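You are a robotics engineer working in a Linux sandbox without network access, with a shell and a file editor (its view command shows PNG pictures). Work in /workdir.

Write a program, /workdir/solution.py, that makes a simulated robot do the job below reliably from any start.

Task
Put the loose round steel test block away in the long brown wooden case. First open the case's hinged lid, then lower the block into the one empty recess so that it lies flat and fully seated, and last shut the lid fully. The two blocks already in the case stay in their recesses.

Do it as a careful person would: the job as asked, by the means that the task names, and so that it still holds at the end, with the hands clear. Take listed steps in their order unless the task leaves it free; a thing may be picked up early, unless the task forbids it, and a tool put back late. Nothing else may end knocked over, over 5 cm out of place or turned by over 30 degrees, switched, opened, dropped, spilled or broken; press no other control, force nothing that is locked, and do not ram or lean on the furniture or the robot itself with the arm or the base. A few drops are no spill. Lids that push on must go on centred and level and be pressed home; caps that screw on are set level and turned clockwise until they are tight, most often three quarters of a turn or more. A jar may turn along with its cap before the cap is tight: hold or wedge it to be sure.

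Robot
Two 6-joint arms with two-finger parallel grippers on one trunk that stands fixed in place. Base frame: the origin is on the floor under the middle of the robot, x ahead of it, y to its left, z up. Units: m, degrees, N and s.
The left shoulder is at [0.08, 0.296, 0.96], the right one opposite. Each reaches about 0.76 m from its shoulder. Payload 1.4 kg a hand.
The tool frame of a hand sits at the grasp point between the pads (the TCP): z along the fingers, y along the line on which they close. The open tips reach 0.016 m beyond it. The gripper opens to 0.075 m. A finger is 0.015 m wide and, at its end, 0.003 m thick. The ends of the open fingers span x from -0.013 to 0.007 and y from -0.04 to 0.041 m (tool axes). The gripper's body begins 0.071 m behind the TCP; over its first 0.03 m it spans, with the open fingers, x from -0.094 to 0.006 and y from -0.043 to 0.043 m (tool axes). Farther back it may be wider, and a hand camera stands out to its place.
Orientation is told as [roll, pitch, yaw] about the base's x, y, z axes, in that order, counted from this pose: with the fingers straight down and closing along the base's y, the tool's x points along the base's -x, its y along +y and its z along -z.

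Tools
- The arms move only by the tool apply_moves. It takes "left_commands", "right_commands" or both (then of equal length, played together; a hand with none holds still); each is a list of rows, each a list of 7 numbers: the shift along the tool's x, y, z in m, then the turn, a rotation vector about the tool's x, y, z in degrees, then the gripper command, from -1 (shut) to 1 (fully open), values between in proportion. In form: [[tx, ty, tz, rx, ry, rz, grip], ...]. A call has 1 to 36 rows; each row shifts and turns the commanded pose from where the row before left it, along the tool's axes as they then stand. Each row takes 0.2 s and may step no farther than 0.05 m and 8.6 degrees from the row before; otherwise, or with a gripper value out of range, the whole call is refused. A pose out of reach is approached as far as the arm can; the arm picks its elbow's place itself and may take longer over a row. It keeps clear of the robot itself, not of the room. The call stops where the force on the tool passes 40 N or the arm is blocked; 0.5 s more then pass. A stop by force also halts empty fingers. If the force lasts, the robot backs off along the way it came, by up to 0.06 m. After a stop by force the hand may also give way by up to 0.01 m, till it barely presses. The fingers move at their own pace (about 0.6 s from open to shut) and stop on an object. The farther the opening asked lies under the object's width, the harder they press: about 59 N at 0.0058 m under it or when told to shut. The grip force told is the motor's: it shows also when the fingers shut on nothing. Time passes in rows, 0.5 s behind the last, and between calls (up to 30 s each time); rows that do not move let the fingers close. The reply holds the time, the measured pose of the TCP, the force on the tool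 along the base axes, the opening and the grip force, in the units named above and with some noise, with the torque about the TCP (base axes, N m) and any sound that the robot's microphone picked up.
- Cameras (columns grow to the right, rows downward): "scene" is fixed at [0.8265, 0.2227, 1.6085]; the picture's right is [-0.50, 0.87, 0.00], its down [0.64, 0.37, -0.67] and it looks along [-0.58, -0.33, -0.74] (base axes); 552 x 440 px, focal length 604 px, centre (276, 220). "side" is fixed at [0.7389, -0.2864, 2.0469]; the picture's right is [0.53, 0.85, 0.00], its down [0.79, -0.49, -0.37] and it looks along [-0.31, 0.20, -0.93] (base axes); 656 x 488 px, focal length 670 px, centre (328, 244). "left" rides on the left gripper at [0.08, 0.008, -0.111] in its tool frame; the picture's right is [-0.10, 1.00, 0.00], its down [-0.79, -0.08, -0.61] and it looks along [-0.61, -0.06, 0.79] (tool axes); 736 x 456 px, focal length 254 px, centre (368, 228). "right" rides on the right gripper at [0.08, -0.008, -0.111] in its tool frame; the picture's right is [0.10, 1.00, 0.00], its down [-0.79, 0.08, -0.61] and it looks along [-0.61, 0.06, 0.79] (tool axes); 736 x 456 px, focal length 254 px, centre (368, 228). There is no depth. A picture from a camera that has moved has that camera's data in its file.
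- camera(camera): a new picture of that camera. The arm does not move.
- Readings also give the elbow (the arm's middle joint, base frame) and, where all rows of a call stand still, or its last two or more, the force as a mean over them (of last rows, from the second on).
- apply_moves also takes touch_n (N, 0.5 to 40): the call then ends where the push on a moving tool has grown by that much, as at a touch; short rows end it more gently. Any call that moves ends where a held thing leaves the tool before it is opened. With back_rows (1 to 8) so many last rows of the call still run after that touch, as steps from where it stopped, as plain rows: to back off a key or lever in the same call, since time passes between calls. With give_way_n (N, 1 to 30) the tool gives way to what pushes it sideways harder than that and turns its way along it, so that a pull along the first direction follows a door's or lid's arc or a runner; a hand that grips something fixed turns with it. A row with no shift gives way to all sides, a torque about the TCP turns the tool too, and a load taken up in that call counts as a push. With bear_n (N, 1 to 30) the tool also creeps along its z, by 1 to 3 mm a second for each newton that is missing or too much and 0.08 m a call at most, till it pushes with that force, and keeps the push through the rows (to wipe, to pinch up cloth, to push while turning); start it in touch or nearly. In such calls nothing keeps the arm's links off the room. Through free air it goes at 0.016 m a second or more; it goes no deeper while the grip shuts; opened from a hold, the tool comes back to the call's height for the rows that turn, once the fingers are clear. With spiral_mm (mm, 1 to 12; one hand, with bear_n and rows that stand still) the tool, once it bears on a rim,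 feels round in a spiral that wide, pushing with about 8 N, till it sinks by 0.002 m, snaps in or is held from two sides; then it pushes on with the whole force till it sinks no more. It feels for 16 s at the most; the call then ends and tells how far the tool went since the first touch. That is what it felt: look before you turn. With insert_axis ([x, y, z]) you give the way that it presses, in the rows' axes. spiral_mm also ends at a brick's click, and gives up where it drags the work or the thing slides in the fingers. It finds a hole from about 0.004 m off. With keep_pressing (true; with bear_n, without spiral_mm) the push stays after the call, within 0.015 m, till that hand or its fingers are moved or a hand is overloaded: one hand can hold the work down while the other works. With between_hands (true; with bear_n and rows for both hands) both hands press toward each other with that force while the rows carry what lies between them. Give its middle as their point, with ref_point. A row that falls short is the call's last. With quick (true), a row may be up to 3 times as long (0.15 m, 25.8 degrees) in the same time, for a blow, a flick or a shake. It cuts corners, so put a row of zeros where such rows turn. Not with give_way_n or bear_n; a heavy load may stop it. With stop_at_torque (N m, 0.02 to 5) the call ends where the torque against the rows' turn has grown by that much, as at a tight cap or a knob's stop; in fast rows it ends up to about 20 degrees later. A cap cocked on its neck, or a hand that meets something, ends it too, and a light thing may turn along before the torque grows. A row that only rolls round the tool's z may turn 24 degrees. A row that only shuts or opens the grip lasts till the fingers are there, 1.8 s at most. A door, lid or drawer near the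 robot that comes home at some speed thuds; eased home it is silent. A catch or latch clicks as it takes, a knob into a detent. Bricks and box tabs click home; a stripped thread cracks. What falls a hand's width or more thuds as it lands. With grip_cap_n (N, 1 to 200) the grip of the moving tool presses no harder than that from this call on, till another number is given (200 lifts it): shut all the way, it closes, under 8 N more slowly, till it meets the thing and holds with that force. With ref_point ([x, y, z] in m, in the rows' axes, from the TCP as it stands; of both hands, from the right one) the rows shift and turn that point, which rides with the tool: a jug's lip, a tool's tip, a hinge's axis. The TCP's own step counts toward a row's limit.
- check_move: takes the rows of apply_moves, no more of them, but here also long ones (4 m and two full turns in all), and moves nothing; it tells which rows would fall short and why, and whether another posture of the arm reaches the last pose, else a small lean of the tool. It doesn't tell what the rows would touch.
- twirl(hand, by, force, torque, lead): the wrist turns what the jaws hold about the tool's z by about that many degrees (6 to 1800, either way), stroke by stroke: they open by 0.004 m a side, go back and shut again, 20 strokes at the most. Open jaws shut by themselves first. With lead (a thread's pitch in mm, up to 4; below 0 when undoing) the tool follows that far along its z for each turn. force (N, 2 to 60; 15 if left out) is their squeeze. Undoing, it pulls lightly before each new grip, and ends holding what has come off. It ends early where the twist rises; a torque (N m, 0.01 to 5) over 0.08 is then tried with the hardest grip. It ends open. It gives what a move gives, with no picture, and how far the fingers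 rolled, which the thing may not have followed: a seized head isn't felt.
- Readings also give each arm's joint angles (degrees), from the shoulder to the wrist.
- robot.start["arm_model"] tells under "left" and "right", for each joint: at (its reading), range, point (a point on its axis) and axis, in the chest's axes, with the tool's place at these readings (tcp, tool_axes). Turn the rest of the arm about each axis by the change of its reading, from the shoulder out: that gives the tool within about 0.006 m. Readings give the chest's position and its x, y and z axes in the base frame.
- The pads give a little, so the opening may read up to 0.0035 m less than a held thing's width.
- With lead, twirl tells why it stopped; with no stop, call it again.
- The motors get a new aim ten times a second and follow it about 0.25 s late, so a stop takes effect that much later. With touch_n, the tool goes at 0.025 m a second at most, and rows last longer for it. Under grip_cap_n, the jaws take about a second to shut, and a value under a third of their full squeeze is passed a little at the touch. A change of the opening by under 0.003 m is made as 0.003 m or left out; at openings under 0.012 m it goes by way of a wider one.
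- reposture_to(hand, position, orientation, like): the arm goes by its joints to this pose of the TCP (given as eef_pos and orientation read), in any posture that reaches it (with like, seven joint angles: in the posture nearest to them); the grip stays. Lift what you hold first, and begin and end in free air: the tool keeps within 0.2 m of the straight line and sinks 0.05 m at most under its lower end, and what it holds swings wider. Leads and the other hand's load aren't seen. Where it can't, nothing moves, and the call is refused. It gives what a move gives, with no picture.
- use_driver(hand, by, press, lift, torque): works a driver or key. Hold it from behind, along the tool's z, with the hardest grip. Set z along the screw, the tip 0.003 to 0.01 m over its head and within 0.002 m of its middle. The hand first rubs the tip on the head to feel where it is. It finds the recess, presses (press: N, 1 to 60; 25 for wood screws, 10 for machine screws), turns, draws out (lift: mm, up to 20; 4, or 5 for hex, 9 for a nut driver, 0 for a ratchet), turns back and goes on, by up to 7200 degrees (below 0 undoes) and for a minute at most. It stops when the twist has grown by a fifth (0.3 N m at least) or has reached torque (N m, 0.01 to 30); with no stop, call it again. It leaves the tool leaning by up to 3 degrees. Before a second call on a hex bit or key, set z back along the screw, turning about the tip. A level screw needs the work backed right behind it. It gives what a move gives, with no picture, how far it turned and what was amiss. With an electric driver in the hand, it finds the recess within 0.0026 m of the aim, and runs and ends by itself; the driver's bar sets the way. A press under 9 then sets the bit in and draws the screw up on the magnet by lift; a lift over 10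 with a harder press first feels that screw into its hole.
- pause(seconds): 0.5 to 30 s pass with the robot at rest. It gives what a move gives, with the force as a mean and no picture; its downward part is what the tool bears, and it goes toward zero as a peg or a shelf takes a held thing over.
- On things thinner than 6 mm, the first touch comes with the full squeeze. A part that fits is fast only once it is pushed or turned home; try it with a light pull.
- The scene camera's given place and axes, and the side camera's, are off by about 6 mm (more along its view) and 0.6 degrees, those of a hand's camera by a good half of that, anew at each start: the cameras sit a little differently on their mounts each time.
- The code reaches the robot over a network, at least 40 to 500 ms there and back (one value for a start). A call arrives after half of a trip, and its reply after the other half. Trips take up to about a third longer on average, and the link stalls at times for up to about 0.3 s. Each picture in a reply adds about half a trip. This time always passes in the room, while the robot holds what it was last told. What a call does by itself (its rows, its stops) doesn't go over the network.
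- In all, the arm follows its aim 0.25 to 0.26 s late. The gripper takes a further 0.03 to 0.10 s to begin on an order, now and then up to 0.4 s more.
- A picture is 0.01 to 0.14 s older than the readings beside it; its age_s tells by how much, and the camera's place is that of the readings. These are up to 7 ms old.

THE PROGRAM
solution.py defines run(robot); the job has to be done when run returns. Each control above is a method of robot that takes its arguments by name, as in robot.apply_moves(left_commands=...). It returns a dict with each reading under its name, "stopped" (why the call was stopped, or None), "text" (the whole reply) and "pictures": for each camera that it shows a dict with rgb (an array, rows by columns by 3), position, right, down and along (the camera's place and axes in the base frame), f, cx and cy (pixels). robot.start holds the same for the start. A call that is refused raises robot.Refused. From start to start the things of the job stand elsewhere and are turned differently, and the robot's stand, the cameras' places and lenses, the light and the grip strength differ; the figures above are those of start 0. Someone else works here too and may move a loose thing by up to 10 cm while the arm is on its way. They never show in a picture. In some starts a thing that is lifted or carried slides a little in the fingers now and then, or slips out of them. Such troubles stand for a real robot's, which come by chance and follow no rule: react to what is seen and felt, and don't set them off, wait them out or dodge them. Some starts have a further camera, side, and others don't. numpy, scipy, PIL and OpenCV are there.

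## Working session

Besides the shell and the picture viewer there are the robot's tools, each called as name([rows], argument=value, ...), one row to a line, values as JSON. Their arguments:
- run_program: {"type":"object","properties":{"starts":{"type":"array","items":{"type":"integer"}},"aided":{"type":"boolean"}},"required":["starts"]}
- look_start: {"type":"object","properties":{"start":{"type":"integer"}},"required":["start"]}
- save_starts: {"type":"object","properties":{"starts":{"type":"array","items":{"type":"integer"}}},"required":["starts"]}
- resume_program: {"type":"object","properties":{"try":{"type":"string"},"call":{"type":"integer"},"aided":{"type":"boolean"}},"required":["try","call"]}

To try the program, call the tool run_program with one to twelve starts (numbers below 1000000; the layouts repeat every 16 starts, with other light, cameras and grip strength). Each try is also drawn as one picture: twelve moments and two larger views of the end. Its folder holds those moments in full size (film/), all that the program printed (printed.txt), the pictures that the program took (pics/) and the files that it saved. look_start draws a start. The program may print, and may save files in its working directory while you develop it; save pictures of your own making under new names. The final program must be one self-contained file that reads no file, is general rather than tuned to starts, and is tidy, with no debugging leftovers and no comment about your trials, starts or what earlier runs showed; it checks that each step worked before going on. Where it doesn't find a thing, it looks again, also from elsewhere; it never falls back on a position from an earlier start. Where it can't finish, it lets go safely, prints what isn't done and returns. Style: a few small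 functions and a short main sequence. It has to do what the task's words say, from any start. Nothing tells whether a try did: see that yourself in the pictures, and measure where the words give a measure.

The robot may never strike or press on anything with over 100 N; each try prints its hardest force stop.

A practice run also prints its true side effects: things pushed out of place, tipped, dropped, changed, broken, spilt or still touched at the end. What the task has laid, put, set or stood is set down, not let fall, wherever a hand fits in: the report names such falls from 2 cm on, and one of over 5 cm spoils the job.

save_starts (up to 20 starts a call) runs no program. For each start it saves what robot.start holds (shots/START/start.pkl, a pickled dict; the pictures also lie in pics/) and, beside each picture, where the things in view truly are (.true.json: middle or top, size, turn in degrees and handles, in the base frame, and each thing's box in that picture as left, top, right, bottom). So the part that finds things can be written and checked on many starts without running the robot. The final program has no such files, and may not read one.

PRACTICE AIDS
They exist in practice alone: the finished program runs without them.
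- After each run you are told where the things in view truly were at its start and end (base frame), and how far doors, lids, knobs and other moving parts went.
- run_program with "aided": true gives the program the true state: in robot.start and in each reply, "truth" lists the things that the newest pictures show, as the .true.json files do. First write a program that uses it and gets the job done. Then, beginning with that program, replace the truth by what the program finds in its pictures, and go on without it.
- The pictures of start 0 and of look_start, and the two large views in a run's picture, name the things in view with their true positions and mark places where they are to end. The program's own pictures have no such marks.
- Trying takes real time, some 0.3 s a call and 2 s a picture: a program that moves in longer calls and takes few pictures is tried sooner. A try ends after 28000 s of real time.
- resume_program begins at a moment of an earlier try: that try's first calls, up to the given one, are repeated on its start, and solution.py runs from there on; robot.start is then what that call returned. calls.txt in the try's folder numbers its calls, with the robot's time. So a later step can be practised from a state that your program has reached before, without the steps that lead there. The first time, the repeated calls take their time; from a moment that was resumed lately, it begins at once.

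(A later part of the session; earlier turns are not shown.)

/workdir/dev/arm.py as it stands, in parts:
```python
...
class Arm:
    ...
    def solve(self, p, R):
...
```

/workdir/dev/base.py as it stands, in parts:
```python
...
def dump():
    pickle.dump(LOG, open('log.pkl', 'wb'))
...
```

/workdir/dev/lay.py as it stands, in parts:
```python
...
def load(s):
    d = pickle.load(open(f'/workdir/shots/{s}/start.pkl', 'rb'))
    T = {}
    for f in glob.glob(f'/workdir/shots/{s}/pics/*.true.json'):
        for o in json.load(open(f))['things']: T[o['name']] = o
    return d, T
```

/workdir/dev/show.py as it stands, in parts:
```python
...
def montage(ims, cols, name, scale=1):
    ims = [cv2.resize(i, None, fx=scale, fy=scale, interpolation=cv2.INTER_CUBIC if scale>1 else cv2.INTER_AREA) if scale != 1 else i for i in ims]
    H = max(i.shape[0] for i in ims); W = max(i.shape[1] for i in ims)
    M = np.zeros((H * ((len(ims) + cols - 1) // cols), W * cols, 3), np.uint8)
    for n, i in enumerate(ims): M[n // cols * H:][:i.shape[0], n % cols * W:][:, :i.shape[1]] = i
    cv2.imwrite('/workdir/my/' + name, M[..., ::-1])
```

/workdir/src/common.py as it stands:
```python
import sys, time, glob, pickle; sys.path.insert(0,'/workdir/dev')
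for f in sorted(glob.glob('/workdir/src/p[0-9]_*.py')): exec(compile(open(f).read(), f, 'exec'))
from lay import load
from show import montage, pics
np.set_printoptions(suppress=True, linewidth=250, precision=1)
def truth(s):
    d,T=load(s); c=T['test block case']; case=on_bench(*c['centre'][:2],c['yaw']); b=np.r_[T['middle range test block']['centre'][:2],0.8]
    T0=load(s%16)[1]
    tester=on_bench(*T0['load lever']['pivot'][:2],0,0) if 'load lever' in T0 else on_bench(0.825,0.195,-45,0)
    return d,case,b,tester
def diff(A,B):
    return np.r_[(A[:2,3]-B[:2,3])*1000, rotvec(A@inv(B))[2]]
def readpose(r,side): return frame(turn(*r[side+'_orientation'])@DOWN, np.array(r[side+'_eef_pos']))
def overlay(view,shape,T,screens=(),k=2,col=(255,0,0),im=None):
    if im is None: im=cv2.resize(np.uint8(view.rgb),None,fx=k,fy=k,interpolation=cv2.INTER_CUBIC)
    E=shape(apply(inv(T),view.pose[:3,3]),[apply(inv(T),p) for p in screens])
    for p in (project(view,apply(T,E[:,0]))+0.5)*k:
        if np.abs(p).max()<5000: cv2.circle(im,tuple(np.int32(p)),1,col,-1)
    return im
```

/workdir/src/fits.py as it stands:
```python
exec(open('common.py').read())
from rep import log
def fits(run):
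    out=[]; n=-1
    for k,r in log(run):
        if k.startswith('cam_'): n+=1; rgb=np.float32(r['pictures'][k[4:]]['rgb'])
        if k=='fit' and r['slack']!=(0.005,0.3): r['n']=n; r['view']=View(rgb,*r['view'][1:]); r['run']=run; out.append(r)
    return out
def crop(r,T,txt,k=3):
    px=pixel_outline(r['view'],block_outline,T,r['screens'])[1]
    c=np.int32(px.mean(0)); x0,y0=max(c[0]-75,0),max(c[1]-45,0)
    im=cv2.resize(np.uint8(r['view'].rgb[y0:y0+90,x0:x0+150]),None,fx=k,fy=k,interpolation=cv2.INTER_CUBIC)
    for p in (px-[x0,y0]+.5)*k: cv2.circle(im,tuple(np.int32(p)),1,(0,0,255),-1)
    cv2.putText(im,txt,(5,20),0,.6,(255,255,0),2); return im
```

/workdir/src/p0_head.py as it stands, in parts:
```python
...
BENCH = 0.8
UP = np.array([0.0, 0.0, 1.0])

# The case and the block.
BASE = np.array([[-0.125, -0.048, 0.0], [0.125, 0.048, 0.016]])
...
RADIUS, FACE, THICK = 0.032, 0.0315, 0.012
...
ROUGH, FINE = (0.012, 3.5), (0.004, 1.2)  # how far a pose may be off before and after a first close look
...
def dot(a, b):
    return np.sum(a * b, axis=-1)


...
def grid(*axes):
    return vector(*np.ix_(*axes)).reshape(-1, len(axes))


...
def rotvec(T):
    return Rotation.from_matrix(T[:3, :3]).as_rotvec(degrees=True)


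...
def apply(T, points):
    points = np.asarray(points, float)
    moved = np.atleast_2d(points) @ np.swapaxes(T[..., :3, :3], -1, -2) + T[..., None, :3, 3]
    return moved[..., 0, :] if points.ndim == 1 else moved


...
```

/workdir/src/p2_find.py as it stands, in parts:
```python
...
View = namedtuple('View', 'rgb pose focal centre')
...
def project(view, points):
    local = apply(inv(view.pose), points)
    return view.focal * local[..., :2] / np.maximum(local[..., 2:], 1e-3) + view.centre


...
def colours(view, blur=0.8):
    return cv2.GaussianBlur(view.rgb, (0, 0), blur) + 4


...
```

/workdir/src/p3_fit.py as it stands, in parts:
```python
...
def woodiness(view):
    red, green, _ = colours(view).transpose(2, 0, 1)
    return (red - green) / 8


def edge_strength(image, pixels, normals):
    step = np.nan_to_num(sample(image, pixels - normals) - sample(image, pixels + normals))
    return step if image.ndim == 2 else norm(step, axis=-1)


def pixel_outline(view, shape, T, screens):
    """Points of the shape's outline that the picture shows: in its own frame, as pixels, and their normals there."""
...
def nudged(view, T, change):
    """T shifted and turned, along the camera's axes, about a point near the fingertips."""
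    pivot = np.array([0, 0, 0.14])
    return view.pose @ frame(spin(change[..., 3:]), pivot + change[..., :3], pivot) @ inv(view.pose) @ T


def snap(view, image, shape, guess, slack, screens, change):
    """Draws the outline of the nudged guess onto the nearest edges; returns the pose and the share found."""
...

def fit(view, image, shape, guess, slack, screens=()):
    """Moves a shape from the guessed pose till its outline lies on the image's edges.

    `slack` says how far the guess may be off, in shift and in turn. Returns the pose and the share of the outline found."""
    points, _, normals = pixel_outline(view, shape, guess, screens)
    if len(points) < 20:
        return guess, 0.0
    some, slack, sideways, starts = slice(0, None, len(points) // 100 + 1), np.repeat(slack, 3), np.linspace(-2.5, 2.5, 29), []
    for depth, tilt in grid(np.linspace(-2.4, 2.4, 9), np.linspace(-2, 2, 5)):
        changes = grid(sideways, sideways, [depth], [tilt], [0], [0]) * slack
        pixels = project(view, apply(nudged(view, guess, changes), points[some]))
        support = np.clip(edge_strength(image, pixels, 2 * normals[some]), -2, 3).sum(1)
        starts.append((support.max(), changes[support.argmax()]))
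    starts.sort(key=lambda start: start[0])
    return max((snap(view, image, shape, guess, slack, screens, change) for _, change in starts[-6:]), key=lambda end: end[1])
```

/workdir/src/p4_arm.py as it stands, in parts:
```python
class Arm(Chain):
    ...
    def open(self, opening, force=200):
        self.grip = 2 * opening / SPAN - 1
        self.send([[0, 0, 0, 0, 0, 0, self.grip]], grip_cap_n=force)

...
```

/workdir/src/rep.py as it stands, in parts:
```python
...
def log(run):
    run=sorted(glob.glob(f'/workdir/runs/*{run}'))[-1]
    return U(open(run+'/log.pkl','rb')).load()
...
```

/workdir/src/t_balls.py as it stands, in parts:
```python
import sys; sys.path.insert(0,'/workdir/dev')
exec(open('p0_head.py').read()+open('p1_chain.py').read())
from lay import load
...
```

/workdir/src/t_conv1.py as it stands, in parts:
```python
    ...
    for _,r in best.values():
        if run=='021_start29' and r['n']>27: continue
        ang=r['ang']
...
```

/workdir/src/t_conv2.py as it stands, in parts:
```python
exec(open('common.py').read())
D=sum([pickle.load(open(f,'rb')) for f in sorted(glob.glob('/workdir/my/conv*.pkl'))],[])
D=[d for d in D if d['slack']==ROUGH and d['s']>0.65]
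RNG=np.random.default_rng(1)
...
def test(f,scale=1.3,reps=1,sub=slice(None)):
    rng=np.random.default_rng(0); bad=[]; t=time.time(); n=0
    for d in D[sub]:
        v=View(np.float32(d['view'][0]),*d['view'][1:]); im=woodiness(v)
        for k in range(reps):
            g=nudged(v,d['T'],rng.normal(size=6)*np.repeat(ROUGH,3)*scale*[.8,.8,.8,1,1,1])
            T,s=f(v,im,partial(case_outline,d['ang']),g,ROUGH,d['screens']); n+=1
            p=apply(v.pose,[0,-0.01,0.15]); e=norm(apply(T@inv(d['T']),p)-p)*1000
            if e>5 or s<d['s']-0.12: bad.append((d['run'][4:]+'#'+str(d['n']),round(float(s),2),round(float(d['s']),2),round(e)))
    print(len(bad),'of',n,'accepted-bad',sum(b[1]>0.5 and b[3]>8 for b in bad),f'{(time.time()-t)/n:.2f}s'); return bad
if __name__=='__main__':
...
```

```bash
cd /workdir/src; cat > t_conv3.py <<'E'
__name__='x'; exec(open('t_conv2.py').read())
def fit2(view, image, shape, guess, slack, screens=(), N=6000, keep=50, kids=40, reaches=(30,20,13,8,5,3,2), last=3, wide=1.4, pr=0.004, sp=50, lo=-2, hi=2,pts=80):
    slack, changes = np.repeat(slack, 3), np.zeros((1,6))
    best=changes; changes = RNG.normal(0, wide, (N, 6))
    for reach in reaches:
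        points, _, normals = pixel_outline(view, shape, nudged(view, guess, best[-1]*slack), screens)
        if len(points) < 20:
            return guess, 0.0
        some = slice(0, None, len(points) // pts + 1)
        pixels = project(view, apply(nudged(view, guess, changes * slack), points[some]))
        support = np.clip(edge_strength(image, pixels, reach * normals[some]), lo, hi).mean(1) - pr * dot(changes, changes)
        best = changes[np.argsort(support)[-keep:]]
        changes = np.r_[best, (best + RNG.normal(0, reach / sp, (kids, keep, 6))).reshape(-1, 6)]
    return max((snap(view, image, shape, guess, slack, screens, change * slack) for change in best[-last:]), key=lambda end: end[1])
def snap2(view, image, shape, guess, slack, screens, change, widths):
    for width in widths:
        points, pixels, normals = pixel_outline(view, shape, nudged(view, guess, change), screens)
        if len(points) < 20:
            return guess, 0.0
        steps = np.arange(-width, width + 0.1, 0.5)
        strength = edge_strength(image, pixels[:, None] + steps[:, None] * normals[:, None], normals[:, None])
        best = (np.minimum(strength,CAP) * np.exp(-2 * (steps / width) ** 2)).argmax(1)[:, None]
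        peak = np.take_along_axis(strength, best, 1)
        crest = np.maximum(strength - 0.6 * peak, 1e-9) * (np.abs(steps - steps[best]) <= 2)
        found = dot(pixels, normals) + crest @ steps / crest.sum(1)
        for _ in range(3):
            poses = nudged(view, guess, change + np.eye(7, 6, -1) * slack / 100)
            now, *nearby = dot(project(view, apply(poses, points)), normals)
            J = (nearby - now) * 100
            weight = (peak[:, 0] > 0.7) / (1 + (5 * (found - now) / width) ** 2) ** 2 / (0.5 * width) ** 2
            change = change + slack * np.linalg.solve(J * weight @ J.T + np.eye(6), J * weight @ (found - now) - change / slack)
    return nudged(view, guess, change), np.mean(np.clip(peak[:, 0] - 0.3, 0, 1) * (np.abs(found - now) < 1.3))
CAP=99
def fit3(view, image, shape, guess, slack, screens=(), N=8000, reach=16, last=6, wide=1.4, pr=0.004, widths=(40,25,15,9,6,4,3,3)):
    slack = np.repeat(slack, 3)
    points, _, normals = pixel_outline(view, shape, guess, screens)
    if len(points) < 20:
        return guess, 0.0
    some = slice(0, None, len(points) // 80 + 1)
    changes = RNG.normal(0, wide, (N, 6))
    pixels = project(view, apply(nudged(view, guess, changes * slack), points[some]))
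    support = np.clip(edge_strength(image, pixels, reach * normals[some]), -2, 2).mean(1) - pr * dot(changes, changes)
    best = changes[np.argsort(support)[-last:]]
    return max((snap2(view, image, shape, guess, slack, screens, change * slack, widths) for change in best), key=lambda end: end[1])
for a in sys.argv[1:]:
    print(a); b=test(eval(a),reps=2); print(b[:14])
E
export OMP_NUM_THREADS=1 OPENBLAS_NUM_THREADS=1; time (python3 t_conv3.py fit2 "partial(fit2,hi=4,lo=-4)" > o1.txt & python3 t_conv3.py fit3 "partial(fit3,widths=(25,15,9,6,4,3,3),reach=10)" >o2.txt; wait); cat o1.txt o2.txt
```

```text
fit2
25 of 156 accepted-bad 10 0.23s
[('start1#16', 0.47, 0.65, 13), ('start1#16', 0.46, 0.65, 10), ('start11#16', 0.8, 0.81, 7), ('start15#23', 0.87, 0.99, 15), ('start6#16', 0.71, 0.85, 1), ('start6#26', 0.7, 0.91, 2), ('start6#26', 0.71, 0.91, 1), ('start6#40', 0.97, 0.99, 7), ('start6#40', 0.99, 0.99, 5), ('start9#16', 0.74, 0.97, 18), ('start10#48', 0.87, 0.92, 7), ('start12#16', 1.0, 0.98, 5), ('start4#20', 0.68, 0.76, 13), ('start18#16', 0.49, 0.82, 12)]
partial(fit2,hi=4,lo=-4)
24 of 156 accepted-bad 10 0.22s
[('start1#16', 0.37, 0.65, 12), ('start1#16', 0.47, 0.65, 11), ('start11#16', 0.8, 0.81, 7), ('start15#23', 0.87, 0.99, 15), ('start6#16', 0.7, 0.85, 1), ('start6#24', 0.57, 0.86, 5), ('start6#26', 0.71, 0.91, 1), ('start6#26', 0.71, 0.91, 1), ('start6#40', 0.97, 0.99, 7), ('start6#40', 0.99, 0.99, 5), ('start9#16', 0.74, 0.97, 19), ('start10#48', 0.67, 0.92, 19), ('start12#16', 1.0, 0.98, 5), ('start4#20', 0.68, 0.76, 13)]
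fit3
28 of 156 accepted-bad 12 0.39s
[('start1#16', 0.52, 0.65, 7), ('start1#16', 0.64, 0.65, 14), ('start11#16', 0.8, 0.81, 7), ('start15#23', 0.88, 0.99, 15), ('start6#16', 0.7, 0.85, 1), ('start6#26', 0.53, 0.91, 5), ('start6#26', 0.71, 0.91, 1), ('start6#40', 0.97, 0.99, 7), ('start6#40', 0.99, 0.99, 5), ('start9#16', 0.74, 0.97, 17), ('start10#48', 0.63, 0.92, 20), ('start12#16', 1.0, 0.98, 5), ('start4#15', 0.27, 0.75, 22), ('start4#20', 0.68, 0.76, 13)]
partial(fit3,widths=(25,15,9,6,4,3,3),reach=10)
31 of 156 accepted-bad 17 0.32s
[('start1#16', 0.54, 0.65, 10), ('start1#16', 0.64, 0.65, 14), ('start11#13', 0.52, 0.79, 16), ('start11#16', 0.8, 0.81, 7), ('start15#23', 0.88, 0.99, 14), ('start15#23', 0.96, 0.99, 11), ('start6#16', 0.7, 0.85, 1), ('start6#26', 0.71, 0.91, 1), ('start6#26', 0.71, 0.91, 1), ('start6#40', 0.97, 0.99, 7), ('start6#40', 0.99, 0.99, 5), ('start9#16', 0.74, 0.97, 17), ('start10#48', 0.65, 0.92, 19), ('start12#16', 1.0, 0.98, 5)]
real	1m52.584s
user	2m57.221s
sys	0m4.757s
```

```bash
cd /workdir/src; cat > t_conv4.py <<'E'
A=sys.argv[1:] if 0 else None
E
cat > t_conv4.py <<'E'
import sys; names=sys.argv[1:]; sys.argv=sys.argv[:1]; exec(open('t_conv3.py').read())
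ims=[]; rng=np.random.default_rng(0); done=set()
for d in D:
    v=View(np.float32(d['view'][0]),*d['view'][1:]); im=woodiness(v); nm=d['run'][4:]+'#'+str(d['n'])
    gs=[nudged(v,d['T'],rng.normal(size=6)*np.repeat(ROUGH,3)*1.3*[.8,.8,.8,1,1,1]) for k in range(2)]
    if nm not in names or nm in done: continue
    done.add(nm); sh=partial(case_outline,d['ang']); p=apply(v.pose,[0,-0.01,0.15])
    R=[(norm(apply(T@inv(d['T']),p)-p)*1000,T,s,g) for g in gs for T,s in [fit2(v,im,sh,g,ROUGH,d['screens'])]]
    e,T,s,g=max(R,key=lambda r:r[0])
    o=overlay(v,sh,d['T'],d['screens'],k=1,col=(0,255,0)); o=overlay(v,sh,T,d['screens'],k=1,im=o)
    cv2.putText(o,f"{nm} {s:.2f} {d['s']:.2f} {e:.0f}",(5,440),0,.8,(255,255,0),2); ims.append(o)
    print(nm,'guess err',(apply(g@inv(d['T']),p)-p)*1000,rotvec(g@inv(d['T'])),'end',(apply(T@inv(d['T']),p)-p)*1000,rotvec(T@inv(d['T'])))
montage(ims,3,'rep.png',.9)
E
python3 t_conv4.py start15#23 start9#16 start1#16 start4#20 start10#48 start18#16 start6#26 start11#16 start6#40
```

```text
start1#16 guess err [-3.4 20.1  9. ] [7.2 0.9 8.5] end [11.   1.4 -0.3] [-0.3  1.1  5.9]
start11#16 guess err [ -3.5 -16.2   6.5] [10.1  1.2 -1.8] end [-3.4 -5.6  1.1] [1.4 0.3 3.1]
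start15#23 guess err [-10.   -8.1  -4.7] [ 7.4 -7.9  2.8] end [ -7.2 -13.2  -2.4] [ 7.8 -5.6  1.3]
start6#26 guess err [-1.4 -9.2  8.9] [-3.7  5.4  4.2] end [ 0.6 -0.2  0.1] [-0.3  0.4  0.2]
start6#40 guess err [-4.7 16.8 -9.9] [-2.4  3.1 -3. ] end [-5.   4.1  0.5] [-1.2  0.1 -3.2]
start9#16 guess err [-16.    8.7  10.8] [16.9 -1.2  3. ] end [ -1.5 -16.8  -3.7] [13.1  0.1 -0.2]
start10#48 guess err [-15.9  32.   -3.8] [ 3.5 -7.7 -0.5] end [-18.3   4.6   2.9] [ 1.  -4.2 -2.3]
start4#20 guess err [14.6  8.1 -4.6] [ 5.5 -7.2 -1.4] end [ 2.2 10.3 -7.3] [ 2.9 -6.3  1.2]
start18#16 guess err [-4.6  4.3 -7.3] [ -2.5   7.2 -10.3] end [ 5.6 -7.9 -2.4] [-0.7  1.2 -0. ]
```

View /workdir/my/rep.png

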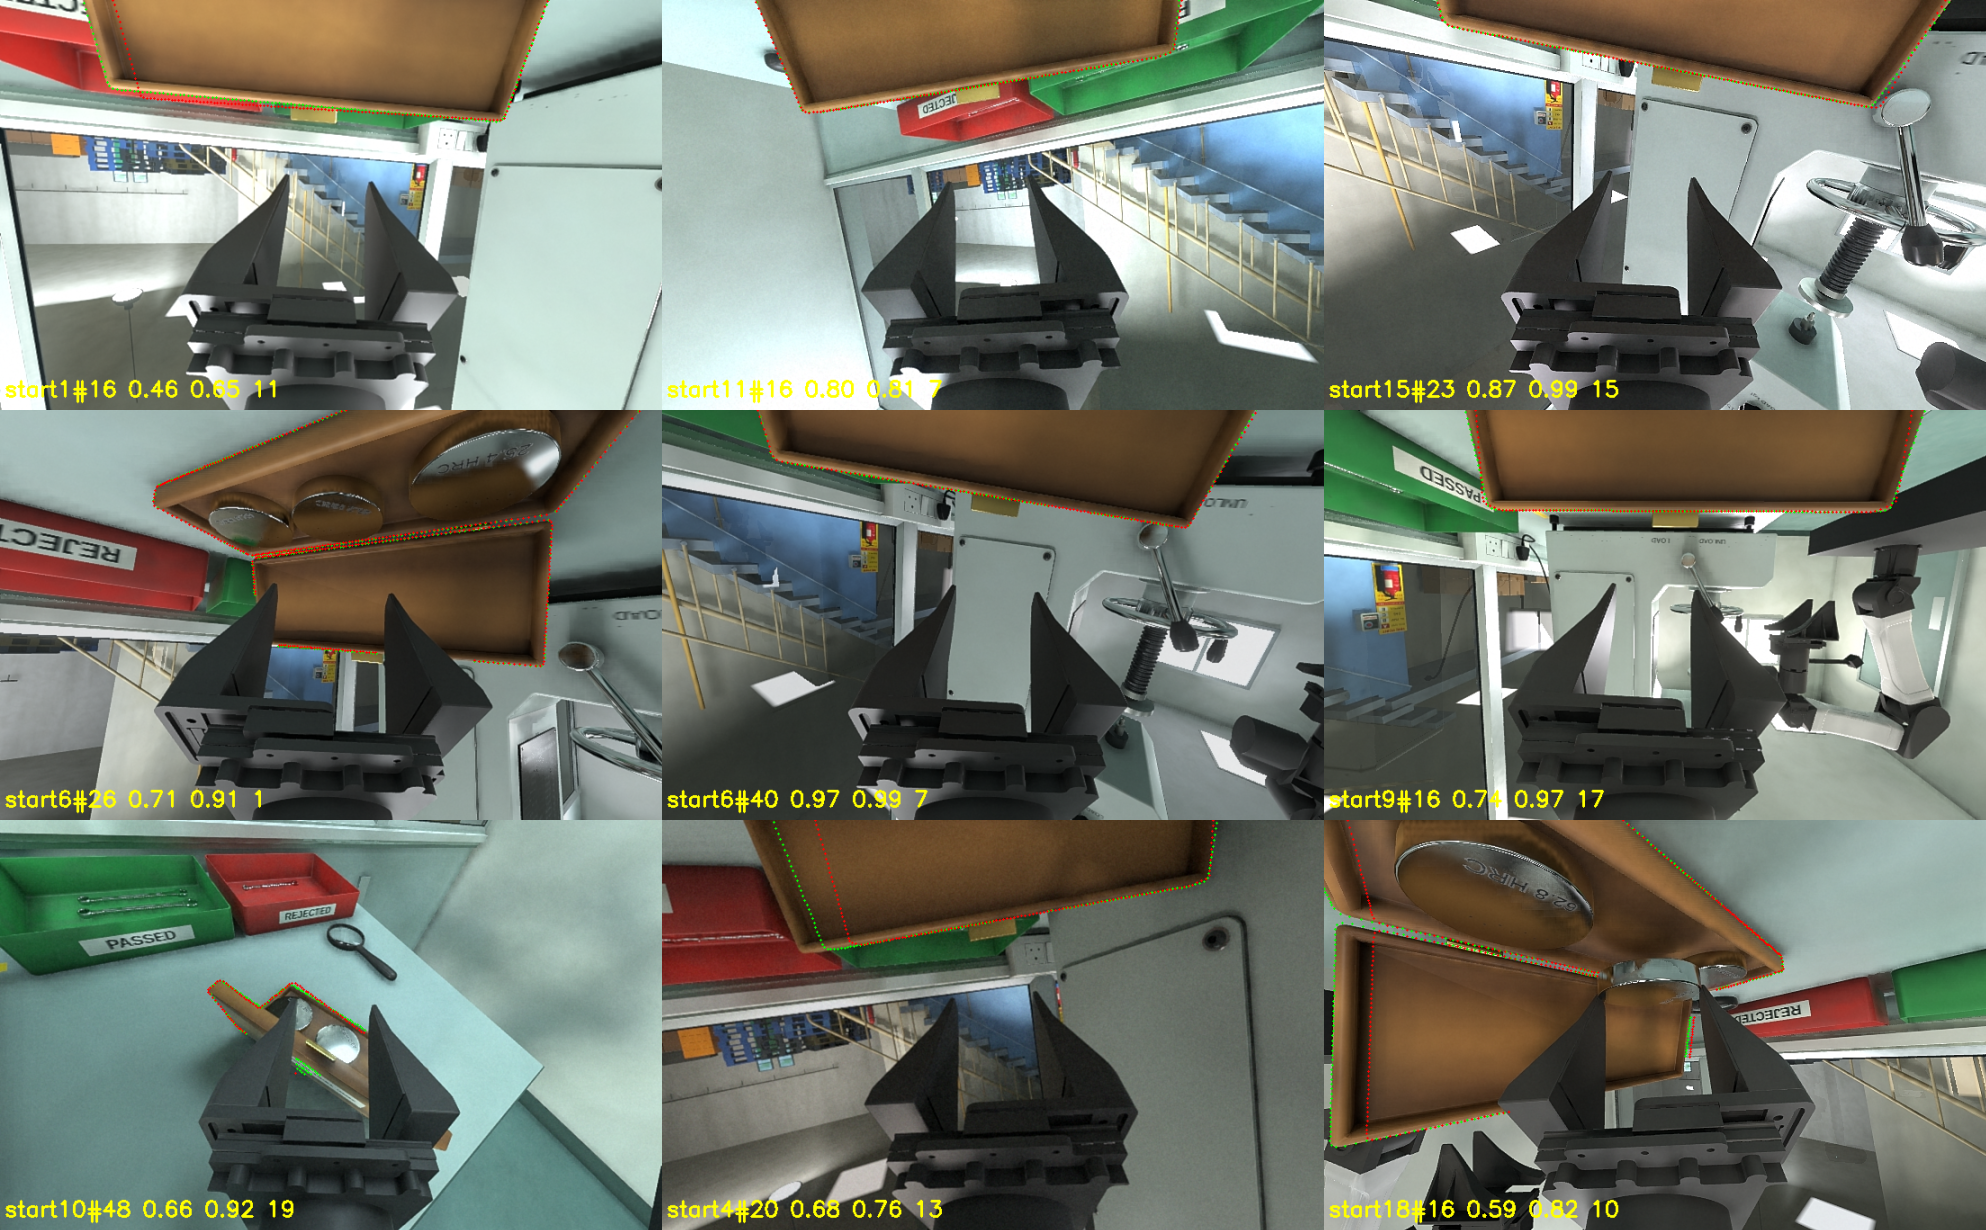

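```bash
cd /workdir/src; cat > t_wood.py <<'E'
__name__='x'; exec(open('t_conv2.py').read())
D=sum([pickle.load(open(f,'rb')) for f in sorted(glob.glob('/workdir/my/conv*.pkl'))],[])
def mk(a,b):
    def w(view):
        red, green, blue = colours(view).transpose(2, 0, 1)
        return np.minimum(red - green, a*(green-blue)+b) / 8
    return w
W=[woodiness,mk(2,10),mk(1,15),mk(3,10),mk(2,25)]
S=[];N=[]
for d in D[::2]:
    v=View(np.float32(d['view'][0]),*d['view'][1:]); sh=partial(case_outline,d['ang']); p=apply(v.pose,[0,-0.01,0.15]); row=[]
    for w in W:
        T,s=snap(v,w(v),sh,d['T'],np.repeat(FINE,3),d['screens'],np.zeros(6)); row.append((s,norm(apply(T@inv(d['T']),p)-p)*1000))
    S.append(row); N.append(len(pixel_outline(v,sh,d['T'],d['screens'])[0]))
S=np.array(S); np.set_printoptions(precision=2)
print(S.mean(0).T); print(np.percentile(S[...,0],[0,5,20],axis=0)); print(np.percentile(S[...,0]-S[:,:1,0],[0,5,95,100],axis=0)); print(np.sort(N)[:15])
exec(open('fits.py').read())
for run in ('021_start29','021_start6','021_start18'):
    print([ (r['kind'][0],len(pixel_outline(r['view'],block_outline if r['kind']=='block' else partial(case_outline,r['ang']),r['T'],r['screens'])[0])) for r in fits(run) if r['kind']=='block' or r['n']==7])
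E
python3 t_wood.py
```

```text
[[0.88 0.89 0.89 0.88 0.89]
 [0.15 0.17 0.17 0.18 0.17]]
[[0.63 0.63 0.63 0.63 0.63]
 [0.71 0.72 0.74 0.72 0.72]
 [0.78 0.81 0.81 0.8  0.81]]
[[ 0.   -0.04 -0.   -0.04 -0.03]
 [ 0.   -0.   -0.   -0.   -0.  ]
 [ 0.    0.04  0.04  0.03  0.02]
 [ 0.    0.34  0.35  0.33  0.32]]
[ 96 129 136 136 138 140 143 152 161 165 165 167 168 168 169]
[('c', 39), ('c', 41), ('c', 298), ('c', 291), ('c', 287), ('c', 281), ('c', 280), ('c', 271), ('b', 96), ('b', 96), ('b', 96), ('b', 96)]
[('c', 24), ('c', 25), ('c', 267), ('c', 261), ('c', 257), ('c', 256), ('c', 250), ('c', 244), ('b', 89), ('b', 96), ('b', 96), ('b', 96)]
[('c', 228), ('c', 232), ('c', 294), ('c', 301), ('c', 302), ('c', 309), ('c', 348), ('c', 359), ('b', 96), ('b', 96), ('b', 96), ('b', 96), ('b', 96)]
```

```bash
cd /workdir/src; python3 - <<'E'
import re
s=open('p3_fit.py').read()
s=s.replace('''    red, green, _ = colours(view).transpose(2, 0, 1)
    return (red - green) / 8
''','''    red, green, blue = colours(view).transpose(2, 0, 1)
    return np.minimum(red - green, green - blue + 15) / 8
''')
i=s.index('    points, _, normals = pixel_outline(view, shape, guess, screens)\n    if len(points) < 20:\n        return guess, 0.0\n    some, slack')
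old=s[s.index('def fit('):]
s=s[:i]+'''    slack = np.repeat(slack, 3)
    changes, best = RANDOM.normal(0, 1.4, (6000, 6)), np.zeros((1, 6))
    for reach in (30, 20, 13, 8, 5, 3, 2):
        points, _, normals = pixel_outline(view, shape, nudged(view, guess, best[-1] * slack), screens)
        if len(points) < 20:
            return guess, 0.0
        some = slice(0, None, len(points) // 80 + 1)
        pixels = project(view, apply(nudged(view, guess, changes * slack), points[some]))
        support = np.clip(edge_strength(image, pixels, reach * normals[some]), -2, 2).mean(1)
        best = changes[np.argsort(support - 0.004 * dot(changes, changes))[-50:]]
        changes = np.concatenate([best, *(best + RANDOM.normal(0, reach / 50, (40, 50, 6)))])
    return max((snap(view, image, shape, guess, slack, screens, change * slack) for change in best[-3:]), key=lambda end: end[1])
'''
open('p3_fit.py','w').write(s)
open('oldfit.py','w').write(old.replace('def fit(','def fit_old('))
h=open('p0_head.py').read()
h=h.replace("UP = np.array([0.0, 0.0, 1.0])\n","UP = np.array([0.0, 0.0, 1.0])\nRANDOM = np.random.default_rng(0)\n")
open('p0_head.py','w').write(h)
E
cat > t_conv5.py <<'E'
exec(open('fits.py').read()); exec(open('oldfit.py').read())
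# block fits and fingertips: old against new search
runs=[p.split('/')[-1] for p in sorted(glob.glob('/workdir/runs/02[01]_start*'))]
f=eval(sys.argv[1]); rng=np.random.default_rng(0); bad=[]; n=0; t=time.time()
for run in runs:
    for r in fits(run):
        if r['kind']!='block' or r['share']<0.75: continue
        v=r['view']; im=np.log(colours(v))/0.1
        for k in range(2):
            g=nudged(v,r['T'],rng.normal(size=6)*np.repeat(r['slack'],3))
            T,s=f(v,im,block_outline,g,r['slack'],r['screens']); n+=1
            e=norm(apply(T,THICK*UP)-apply(r['T'],THICK*UP))*1000
            if e>4 or s<r['share']-0.1: bad.append((run[4:],r['n'],r['slack'][0],round(float(s),2),round(float(r['share']),2),round(e)))
print(len(bad),n,(time.time()-t)/n,bad)
E
export OMP_NUM_THREADS=1 OPENBLAS_NUM_THREADS=1; time (python3 t_conv5.py fit > o1.txt & python3 t_conv5.py fit_old >o2.txt; wait); cat o1.txt o2.txt
```

```text
61 152 0.11629406872548555 [('start1', 9, 0.012, 0.77, 0.95, 14), ('start1', 10, 0.004, 0.32, 0.94, 9), ('start1', 13, 0.006, 0.87, 0.9, 4), ('start10', 15, 0.012, 0.49, 0.87, 47), ('start10', 16, 0.004, 0.59, 0.92, 25), ('start10', 22, 0.012, 0.62, 0.76, 20), ('start10', 22, 0.012, 0.59, 0.76, 4), ('start10', 27, 0.012, 0.68, 0.82, 6), ('start10', 27, 0.012, 0.79, 0.82, 7), ('start10', 28, 0.004, 0.67, 0.81, 4), ('start10', 28, 0.004, 0.77, 0.81, 5), ('start10', 31, 0.006, 0.77, 0.89, 0), ('start10', 34, 0.012, 0.7, 0.94, 2), ('start10', 34, 0.012, 0.72, 0.94, 4), ('start10', 35, 0.004, 0.69, 0.84, 2), ('start10', 35, 0.004, 0.7, 0.84, 1), ('start10', 38, 0.006, 0.72, 0.8, 5), ('start10', 41, 0.012, 0.74, 0.94, 3), ('start10', 41, 0.012, 0.74, 0.94, 11), ('start10', 42, 0.004, 0.36, 0.86, 8), ('start10', 45, 0.006, 0.59, 0.88, 9), ('start11', 9, 0.012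, 0.81, 0.96, 18), ('start11', 13, 0.006, 0.82, 0.86, 6), ('start12', 9, 0.012, 0.67, 0.93, 16), ('start12', 9, 0.012, 0.7, 0.93, 21), ('start12', 10, 0.004, 0.54, 0.95, 22), ('start12', 13, 0.006, 0.82, 0.84, 4), ('start12', 13, 0.006, 0.59, 0.84, 11), ('start15', 10, 0.004, 0.69, 0.98, 8), ('start15', 16, 0.012, 0.65, 0.95, 5), ('start15', 16, 0.012, 0.58, 0.95, 23), ('start4', 9, 0.012, 0.68, 0.97, 8), ('start4', 10, 0.004, 0.66, 0.94, 7), ('start4', 13, 0.012, 0.79, 0.87, 53), ('start4', 13, 0.012, 0.7, 0.87, 15), ('start4', 14, 0.004, 0.85, 0.96, 1), ('start6', 12, 0.012, 0.68, 0.96, 43), ('start6', 13, 0.004, 0.84, 0.97, 0), ('start6', 22, 0.012, 0.81, 0.75, 5), ('start6', 29, 0.012, 0.69, 0.83, 4), ('start6', 30, 0.004, 0.71, 0.89, 8), ('start6', 30, 0.004, 0.56, 0.89, 3), ('start6', 33, 0.012, 0.77, 0.9, 9), ('start6', 34, 0.004, 0.78, 0.82, 4), ('start8', 9, 0.012, 0.7, 0.94, 22), ('start8', 9, 0.012, 0.68, 0.94, 8), ('start8', 10, 0.004, 0.77, 0.98, 3), ('start8', 17, 0.006, 0.76, 0.83, 5), ('start15', 11, 0.004, 0.79, 0.97, 5), ('start15', 14, 0.006, 0.55, 0.86, 14), ('start15', 14, 0.006, 0.74, 0.86, 2), ('start18', 11, 0.004, 0.37, 1.0, 9), ('start18', 15, 0.004, 0.88, 0.97, 4), ('start18', 18, 0.006, 0.72, 0.82, 7), ('start18', 18, 0.006, 0.65, 0.82, 8), ('start21', 14, 0.004, 0.84, 1.0, 3), ('start21', 17, 0.006, 0.78, 0.95, 2), ('start26', 27, 0.012, 0.73, 1.0, 23), ('start29', 14, 0.012, 0.6, 0.86, 10), ('start29', 18, 0.006, 0.79, 0.92, 2), ('start6', 14, 0.004, 0.79, 0.98, 3)]
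30 152 0.3120026839406867 [('start10', 9, 0.012, 0.83, 0.94, 8), ('start10', 15, 0.012, 0.52, 0.87, 65), ('start10', 15, 0.012, 0.73, 0.87, 42), ('start10', 22, 0.012, 0.76, 0.76, 34), ('start10', 22, 0.012, 0.86, 0.76, 21), ('start10', 27, 0.012, 0.76, 0.82, 32), ('start10', 27, 0.012, 0.76, 0.82, 8), ('start10', 28, 0.004, 0.79, 0.81, 7), ('start10', 28, 0.004, 0.74, 0.81, 5), ('start10', 38, 0.006, 0.75, 0.8, 5), ('start10', 41, 0.012, 0.81, 0.94, 2), ('start11', 13, 0.006, 0.79, 0.86, 6), ('start15', 10, 0.004, 0.76, 0.98, 4), ('start15', 16, 0.012, 0.7, 0.95, 10), ('start4', 10, 0.004, 0.66, 0.94, 7), ('start4', 13, 0.012, 0.84, 0.87, 55), ('start4', 14, 0.004, 0.84, 0.96, 2), ('start6', 22, 0.012, 0.85, 0.75, 5), ('start6', 29, 0.012, 0.66, 0.83, 6), ('start6', 30, 0.004, 0.75, 0.89, 6), ('start6', 30, 0.004, 0.74, 0.89, 4), ('start6', 33, 0.012, 0.77, 0.9, 9), ('start6', 34, 0.004, 0.79, 0.82, 5), ('start8', 9, 0.012, 0.77, 0.94, 1), ('start8', 13, 0.012, 0.69, 0.95, 45), ('start15', 11, 0.004, 0.78, 0.97, 5), ('start15', 14, 0.006, 0.74, 0.86, 2), ('start18', 18, 0.006, 0.74, 0.82, 6), ('start18', 18, 0.006, 0.67, 0.82, 12), ('start21', 17, 0.006, 0.78, 0.95, 2)]
real	0m47.775s
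user	1m4.630s
sys	0m0.844s
```

```bash
cd /workdir/src; cat > oldfit2.py <<'E'
def fit4(view, image, shape, guess, slack, screens=(), N=40000, div=8, keep=60, kids=60, last=3, spreads=(0.4,0.28,0.2,0.13,0.08,0.04,0), pr=0.004, lo=-2, hi=2, wide=1.3):
    slack = np.repeat(slack, 3)
    changes, best = RANDOM.normal(0, wide, (N, 6)), np.zeros((1, 6))
    for spread in spreads:
        points, pixels, normals = pixel_outline(view, shape, nudged(view, guess, best[-1] * slack), screens)
        if len(points) < 20:
            return guess, 0.0
        some, reach = slice(0, None, len(points) // 60 + 1), max(2, spread * np.ptp(pixels, axis=0).max() / div)
        support = np.hstack([np.clip(edge_strength(image, project(view, apply(nudged(view, guess, c * slack), points[some])), reach * normals[some]), lo, hi).mean(1) for c in np.array_split(changes,4)])
        best = changes[np.argsort(support - pr * dot(changes, changes))[-keep:]]
        changes = np.concatenate([best, *(best + RANDOM.normal(0, spread, (kids, keep, 6)))])
    return max((snap(view, image, shape, guess, slack, screens, change * slack) for change in best[-last:]), key=lambda end: end[1])
def fit5(view, image, shape, guess, slack, screens=(), N=80, div=60, last=8, wide=1.3):
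    points, pixels, normals = pixel_outline(view, shape, guess, screens)
    if len(points) < 20:
        return guess, 0.0
    some, slack, sideways, starts = slice(0, None, len(points) // 70 + 1), np.repeat(slack, 3), np.linspace(-2.8, 2.8, 29), []
    reach = max(2, np.ptp(pixels, axis=0).max() / div)
    for rest in RANDOM.normal(0, wide, (N, 4)):
        changes = grid(sideways, sideways, *rest[:,None]) * slack
        pixels = project(view, apply(nudged(view, guess, changes), points[some]))
        support = np.clip(edge_strength(image, pixels, reach * normals[some]), -2, 3).sum(1)
        starts.append((support.max(), changes[support.argmax()]))
    starts.sort(key=lambda start: start[0])
    return max((snap(view, image, shape, guess, slack, screens, change) for _, change in starts[-last:]), key=lambda end: end[1])
E
cat > t_conv6.py <<'E'
__name__='x'; exec(open('t_conv2.py').read()); exec(open('fits.py').read()); exec(open('oldfit.py').read()); exec(open('oldfit2.py').read())
import os
if not os.path.exists('/workdir/my/blk.pkl'):
    runs=[p.split('/')[-1] for p in sorted(glob.glob('/workdir/runs/02[01]_start*'))]
    pickle.dump([dict(r,view=(np.uint8(r['view'].rgb),)+tuple(r['view'][1:])) for run in runs for r in fits(run) if r['kind']=='block' and r['share']>=0.8],open('/workdir/my/blk.pkl','wb'))
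B=pickle.load(open('/workdir/my/blk.pkl','rb'))
def testb(f):
    rng=np.random.default_rng(0); bad=[]; n=0; t=time.time()
    for r in B:
        v=View(np.float32(r['view'][0]),*r['view'][1:]); im=np.log(colours(v))/0.1
        for k in range(2):
            g=nudged(v,r['T'],rng.normal(size=6)*np.repeat(r['slack'],3))
            T,s=f(v,im,block_outline,g,r['slack'],r['screens']); n+=1
            e=norm(apply(T,THICK*UP)-apply(r['T'],THICK*UP))*1000
            if e>4 or s<r['share']-0.1: bad.append((r['run'][4:],r['n'],r['slack'][0],round(float(s),2),round(float(r['share']),2),round(e)))
    print('  blocks',len(bad),'of',n,'>8mm',sum(b[-1]>8 for b in bad),f'{(time.time()-t)/n:.2f}s'); return bad
for a in sys.argv[1:]:
    print(a); b=testb(eval(a)); c=test(eval(a),reps=1)
    if 'V' in os.environ: print(b,c)
E
export OMP_NUM_THREADS=1 OPENBLAS_NUM_THREADS=1; python3 t_conv6.py; time (python3 t_conv6.py fit4 "partial(fit4,div=16,hi=3)" fit_old > o1.txt & python3 t_conv6.py fit5 "partial(fit5,div=40)" >o2.txt; wait); cat o1.txt o2.txt
```

```text
fit4
  blocks 40 of 148 >8mm 12 0.28s
11 of 78 accepted-bad 7 0.37s
partial(fit4,div=16,hi=3)
  blocks 35 of 148 >8mm 14 0.30s
10 of 78 accepted-bad 6 0.40s
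fit_old
  blocks 26 of 148 >8mm 8 0.32s
28 of 78 accepted-bad 10 0.43s
fit5
  blocks 25 of 148 >8mm 10 0.30s
17 of 78 accepted-bad 9 0.52s
partial(fit5,div=40)
  blocks 29 of 148 >8mm 10 0.34s
20 of 78 accepted-bad 11 0.59s
real	3m47.977s
user	6m31.979s
sys	0m13.285s
```

```bash
cd /workdir/src; cat >> oldfit2.py <<'E'
def snap3(view, image, shape, guess, slack, screens, change, widths):
    for width in widths:
        points, pixels, normals = pixel_outline(view, shape, nudged(view, guess, change), screens)
        if len(points) < 20:
            return guess, 0.0
        steps = np.arange(-width, width + 0.1, 0.5)
        strength = edge_strength(image, pixels[:, None] + steps[:, None] * normals[:, None], normals[:, None])
        best = (strength * np.exp(-2 * (steps / width) ** 2)).argmax(1)[:, None]
        peak = np.take_along_axis(strength, best, 1)
        crest = np.maximum(strength - 0.6 * peak, 1e-9) * (np.abs(steps - steps[best]) <= 2)
        found = dot(pixels, normals) + crest @ steps / crest.sum(1)
        for _ in range(3):
            poses = nudged(view, guess, change + np.eye(7, 6, -1) * slack / 100)
            now, *nearby = dot(project(view, apply(poses, points)), normals)
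            J = (nearby - now) * 100
            weight = (peak[:, 0] > 0.7) / (1 + (5 * (found - now) / width) ** 2) ** 2 / (0.5 * width) ** 2
            change = change + slack * np.linalg.solve(J * weight @ J.T + np.eye(6), J * weight @ (found - now) - change / slack)
    return nudged(view, guess, change), np.mean(np.clip(peak[:, 0] - 0.3, 0, 1) * (np.abs(found - now) < 1.3))
def fit6(view, image, shape, guess, slack, screens=(), N=80, div=60, last=8, wide=1.3, w0=4):
    points, pixels, normals = pixel_outline(view, shape, guess, screens)
    if len(points) < 20:
        return guess, 0.0
    some, slack, sideways, starts = slice(0, None, len(points) // 70 + 1), np.repeat(slack, 3), np.linspace(-2.8, 2.8, 29), []
    reach = max(2, np.ptp(pixels, axis=0).max() / div)
    for rest in RANDOM.normal(0, wide, (N, 4)):
        changes = grid(sideways, sideways, *rest[:,None]) * slack
        pixels = project(view, apply(nudged(view, guess, changes), points[some]))
        support = np.clip(edge_strength(image, pixels, reach * normals[some]), -2, 3).sum(1)
        starts.append((support.max(), changes[support.argmax()]))
    starts.sort(key=lambda start: start[0])
    return max((snap3(view, image, shape, guess, slack, screens, change, [*np.geomspace(w0*reach,3,6),3]) for _, change in starts[-last:]), key=lambda end: end[1])
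def fit7(view, image, shape, guess, slack, screens=(), N=80, div=60, last=5, wide=1.3, keep=20):
    points, pixels, normals = pixel_outline(view, shape, guess, screens)
    if len(points) < 20:
        return guess, 0.0
    some, slack, sideways = slice(0, None, len(points) // 70 + 1), np.repeat(slack, 3), np.linspace(-2.8, 2.8, 29)
    reach = max(2, np.ptp(pixels, axis=0).max() / div)
    def best(changes, reach):
        pixels = project(view, apply(nudged(view, guess, changes * slack), points[some]))
        support = np.clip(edge_strength(image, pixels, reach * normals[some]), -2, 3).mean(1) - 0.004*dot(changes,changes)
        return support.max(), changes[support.argmax()]
    starts=[best(grid(sideways, sideways, *rest[:,None]),reach) for rest in RANDOM.normal(0, wide, (N, 4))]
    for spread in (0.3,0.2,0.15,0.1,0.05):
        starts.sort(key=lambda start: start[0])
        starts=[best(np.r_[[c],c+RANDOM.normal(0,spread,(300,6))],max(2,reach*spread/0.3)) for _,c in starts[-keep:]]
    starts.sort(key=lambda start: start[0])
    return max((snap(view, image, shape, guess, slack, screens, change*slack) for _, change in starts[-last:]), key=lambda end: end[1])
E
sed -i "s/f'{(time.time()-t)\/n:.2f}s'); return bad/'lost',sum(b[-3]<b[-2]-0.08 for b in bad),f'{(time.time()-t)\/n:.2f}s'); return bad/" t_conv6.py t_conv2.py
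export OMP_NUM_THREADS=1 OPENBLAS_NUM_THREADS=1; time (V=1 python3 t_conv6.py fit6 > o1.txt & V=1 python3 t_conv6.py fit7 >o2.txt; wait); cat o1.txt o2.txt
```

```text
fit6
  blocks 26 of 148 >8mm 10 lost 16 0.34s
14 of 78 accepted-bad 9 lost 6 0.77s
[('start10', 15, 0.012, 0.54, 0.87, 62), ('start10', 15, 0.012, 0.69, 0.87, 43), ('start10', 27, 0.012, 0.75, 0.82, 25), ('start10', 27, 0.012, 0.78, 0.82, 9), ('start10', 28, 0.004, 0.82, 0.81, 5), ('start10', 31, 0.006, 0.86, 0.89, 4), ('start10', 41, 0.012, 0.8, 0.94, 2), ('start10', 42, 0.004, 0.72, 0.86, 2), ('start10', 42, 0.004, 0.84, 0.86, 5), ('start11', 9, 0.012, 0.75, 0.96, 57), ('start11', 13, 0.006, 0.89, 0.86, 4), ('start12', 9, 0.012, 0.65, 0.93, 2), ('start12', 9, 0.012, 0.75, 0.93, 39), ('start12', 10, 0.004, 0.79, 0.95, 1), ('start12', 13, 0.006, 0.86, 0.84, 5), ('start15', 16, 0.012, 0.7, 0.95, 2), ('start4', 13, 0.012, 0.9, 0.87, 58), ('start4', 17, 0.006, 0.78, 0.85, 4), ('start6', 33, 0.012, 0.79, 0.9, 10), ('start8', 9, 0.012, 0.81, 0.94, 5), ('start8', 9, 0.012, 0.78, 0.94, 50), ('start15', 11, 0.004, 0.81, 0.97, 0), ('start15', 14, 0.006, 0.73, 0.86, 4), ('start21', 17, 0.006, 0.84, 0.95, 5), ('start26', 23, 0.012, 0.99, 0.98, 56), ('start26', 24, 0.004, 0.85, 0.97, 2)] [('start11#16', 0.77, 0.81, 13), ('start15#23', 1.0, 0.99, 7), ('start6#26', 0.76, 0.91, 0), ('start12#13', 0.55, 0.83, 6), ('start12#16', 1.0, 0.98, 9), ('start4#15', 0.32, 0.75, 26), ('start4#20', 0.87, 0.76, 16), ('start8#20', 0.96, 0.99, 16), ('start18#4', 0.67, 0.96, 23), ('start26#17', 0.75, 0.71, 5), ('start6#20', 0.85, 0.99, 11), ('start15#17', 0.9, 1.0, 31), ('start21#20', 0.98, 0.86, 15), ('start29#24', 0.99, 0.99, 12)]
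fit7
  blocks 24 of 148 >8mm 9 lost 17 0.48s
15 of 78 accepted-bad 8 lost 8 0.62s
[('start10', 15, 0.012, 0.44, 0.87, 61), ('start10', 15, 0.012, 0.65, 0.87, 44), ('start10', 27, 0.012, 0.73, 0.82, 19), ('start10', 27, 0.012, 0.75, 0.82, 19), ('start10', 28, 0.004, 0.85, 0.81, 5), ('start10', 41, 0.012, 0.82, 0.94, 1), ('start10', 42, 0.004, 0.76, 0.86, 2), ('start10', 42, 0.004, 0.85, 0.86, 6), ('start11', 13, 0.006, 0.89, 0.86, 4), ('start12', 10, 0.004, 0.8, 0.95, 2), ('start12', 13, 0.006, 0.87, 0.84, 6), ('start15', 16, 0.012, 0.7, 0.95, 2), ('start15', 16, 0.012, 0.76, 0.95, 47), ('start15', 17, 0.004, 0.72, 0.82, 2), ('start4', 13, 0.012, 0.99, 0.87, 58), ('start6', 16, 0.006, 0.7, 0.81, 1), ('start6', 33, 0.012, 0.65, 0.9, 12), ('start6', 34, 0.004, 0.74, 0.82, 11), ('start8', 9, 0.012, 0.8, 0.94, 4), ('start8', 9, 0.012, 0.77, 0.94, 51), ('start15', 11, 0.004, 0.79, 0.97, 0), ('start15', 14, 0.006, 0.72, 0.86, 4), ('start21', 17, 0.006, 0.86, 0.95, 5), ('start26', 24, 0.004, 0.85, 0.97, 2)] [('start11#16', 0.87, 0.81, 8), ('start15#18', 0.61, 0.82, 8), ('start15#23', 1.0, 0.99, 7), ('start6#16', 0.65, 0.85, 1), ('start6#26', 0.76, 0.91, 1), ('start12#13', 0.41, 0.83, 21), ('start12#16', 1.0, 0.98, 9), ('start4#15', 0.35, 0.75, 15), ('start4#20', 0.88, 0.76, 16), ('start8#20', 0.97, 0.99, 16), ('start18#4', 0.67, 0.96, 22), ('start6#20', 0.86, 0.99, 11), ('start15#17', 0.9, 1.0, 31), ('start21#20', 0.98, 0.86, 15), ('start29#24', 0.99, 0.99, 12)]
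real	1m59.084s
user	3m45.344s
sys	0m1.217s
```

```bash
cd /workdir/src; cat > t_conv7.py <<'E'
import sys; names=sys.argv[2:]; fn=sys.argv[1]; sys.argv=sys.argv[:1]; exec(open('t_conv6.py').read())
rng=np.random.default_rng(0); ims=[]
for r in B:
    v=View(np.float32(r['view'][0]),*r['view'][1:]); nm=r['run'][4:]+'#'+str(r['n'])
    gs=[nudged(v,r['T'],rng.normal(size=6)*np.repeat(r['slack'],3)) for k in range(2)]
    if nm not in names: continue
    im=np.log(colours(v))/0.1; r=dict(r,view=v)
    R=[(norm(apply(T,THICK*UP)-apply(r['T'],THICK*UP))*1000,T,s,g) for g in gs for T,s in [eval(fn)(v,im,block_outline,g,r['slack'],r['screens'])]]
    e,T,s,g=max(R,key=lambda r:r[0])
    ims+=[crop(r,r['T'],f"{nm} ref {r['share']:.2f}"),crop(r,T,f"{s:.2f} {e:.0f}")]
    print(nm,'ref vs orig guess',r['d'],r['r'],'pert',(g-r['T'])[:3,3]*1000,rotvec(g@inv(r['T'])),'end',(T-r['T'])[:3,3]*1000,rotvec(T@inv(r['T'])))
montage(ims,4,'rep.png',1)
E
python3 t_conv7.py fit6 start4#13 start26#23 start8#9 start10#15 start11#9 start12#9 start15#16 start10#27
```

```text
start10#15 ref vs orig guess [25.3  6.3  6.3] [0.3 0.3 0.1] pert [-9.  26.8 15.2] [ 4.6 -1.5 -0. ] end [-23.4  46.9  33.8] [ 3.5 -0.7  1.3]
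start10#27 ref vs orig guess [4.4 4.9 0.5] [ 2.3 -1.2  0. ] pert [-11.4  26.3  -8.8] [ 5.   2.6 -2.4] end [ 9.7 25.1 -4.7] [ 6.8  3.  -3.1]
start11#9 ref vs orig guess [15.6 -9.4 -3.4] [-2.9  0.6 -0. ] pert [14.1 -4.9 18.9] [-2.4 -5.2 -6.1] end [ 6.9 14.2 55.2] [-5.4 -7.  -5.4]
start12#9 ref vs orig guess [ 9.7  0.4 -2.9] [-2.9  0.2  0. ] pert [ -8.  -11.1   8.8] [-2.1  4.5  3.2] end [ 4.9 -4.4 39.2] [-2.9  7.9  3.1]
start15#16 ref vs orig guess [-4.4 -3.1 -4.8] [-1.   1.1  0. ] pert [-3.7 -4.8 12.7] [ 4.9 -3.2  1.9] end [1.5 1.2 0.3] [ 2.7 -2.4  1.8]
start4#13 ref vs orig guess [-15.4  -3.8   1.7] [-2.8 -0.4  0.1] pert [-29.5   7.6  13.3] [-5.1  6.  -0.4] end [-29.8  12.1  50. ] [-6.2 13.9 -1.1]
start8#9 ref vs orig guess [-5.2 21.3  0.8] [ 0.4  0.4 -0.1] pert [ 17.5 -18.3   2.5] [-3.4  0.9 -5.6] end [ 36.6 -24.6  33.3] [-0.9  1.9 -5.9]
start10#15 ref vs orig guess [-2.6 -1.3 -0.6] [ 0.6 -0.3  0. ] pert [-5.3 11.9  7.9] [-0.1  2.   1.5] end [-0.1  0.3 -0.2] [0.1 0.2 1.6]
start26#23 ref vs orig guess [7.2 5.1 0.9] [1.6 0.4 0.1] pert [ 2.  12.3 26.5] [ 3.4  2.9 -3.3] end [ 1.4  7.2 55.2] [-0.2  9.5 -2.8]
```

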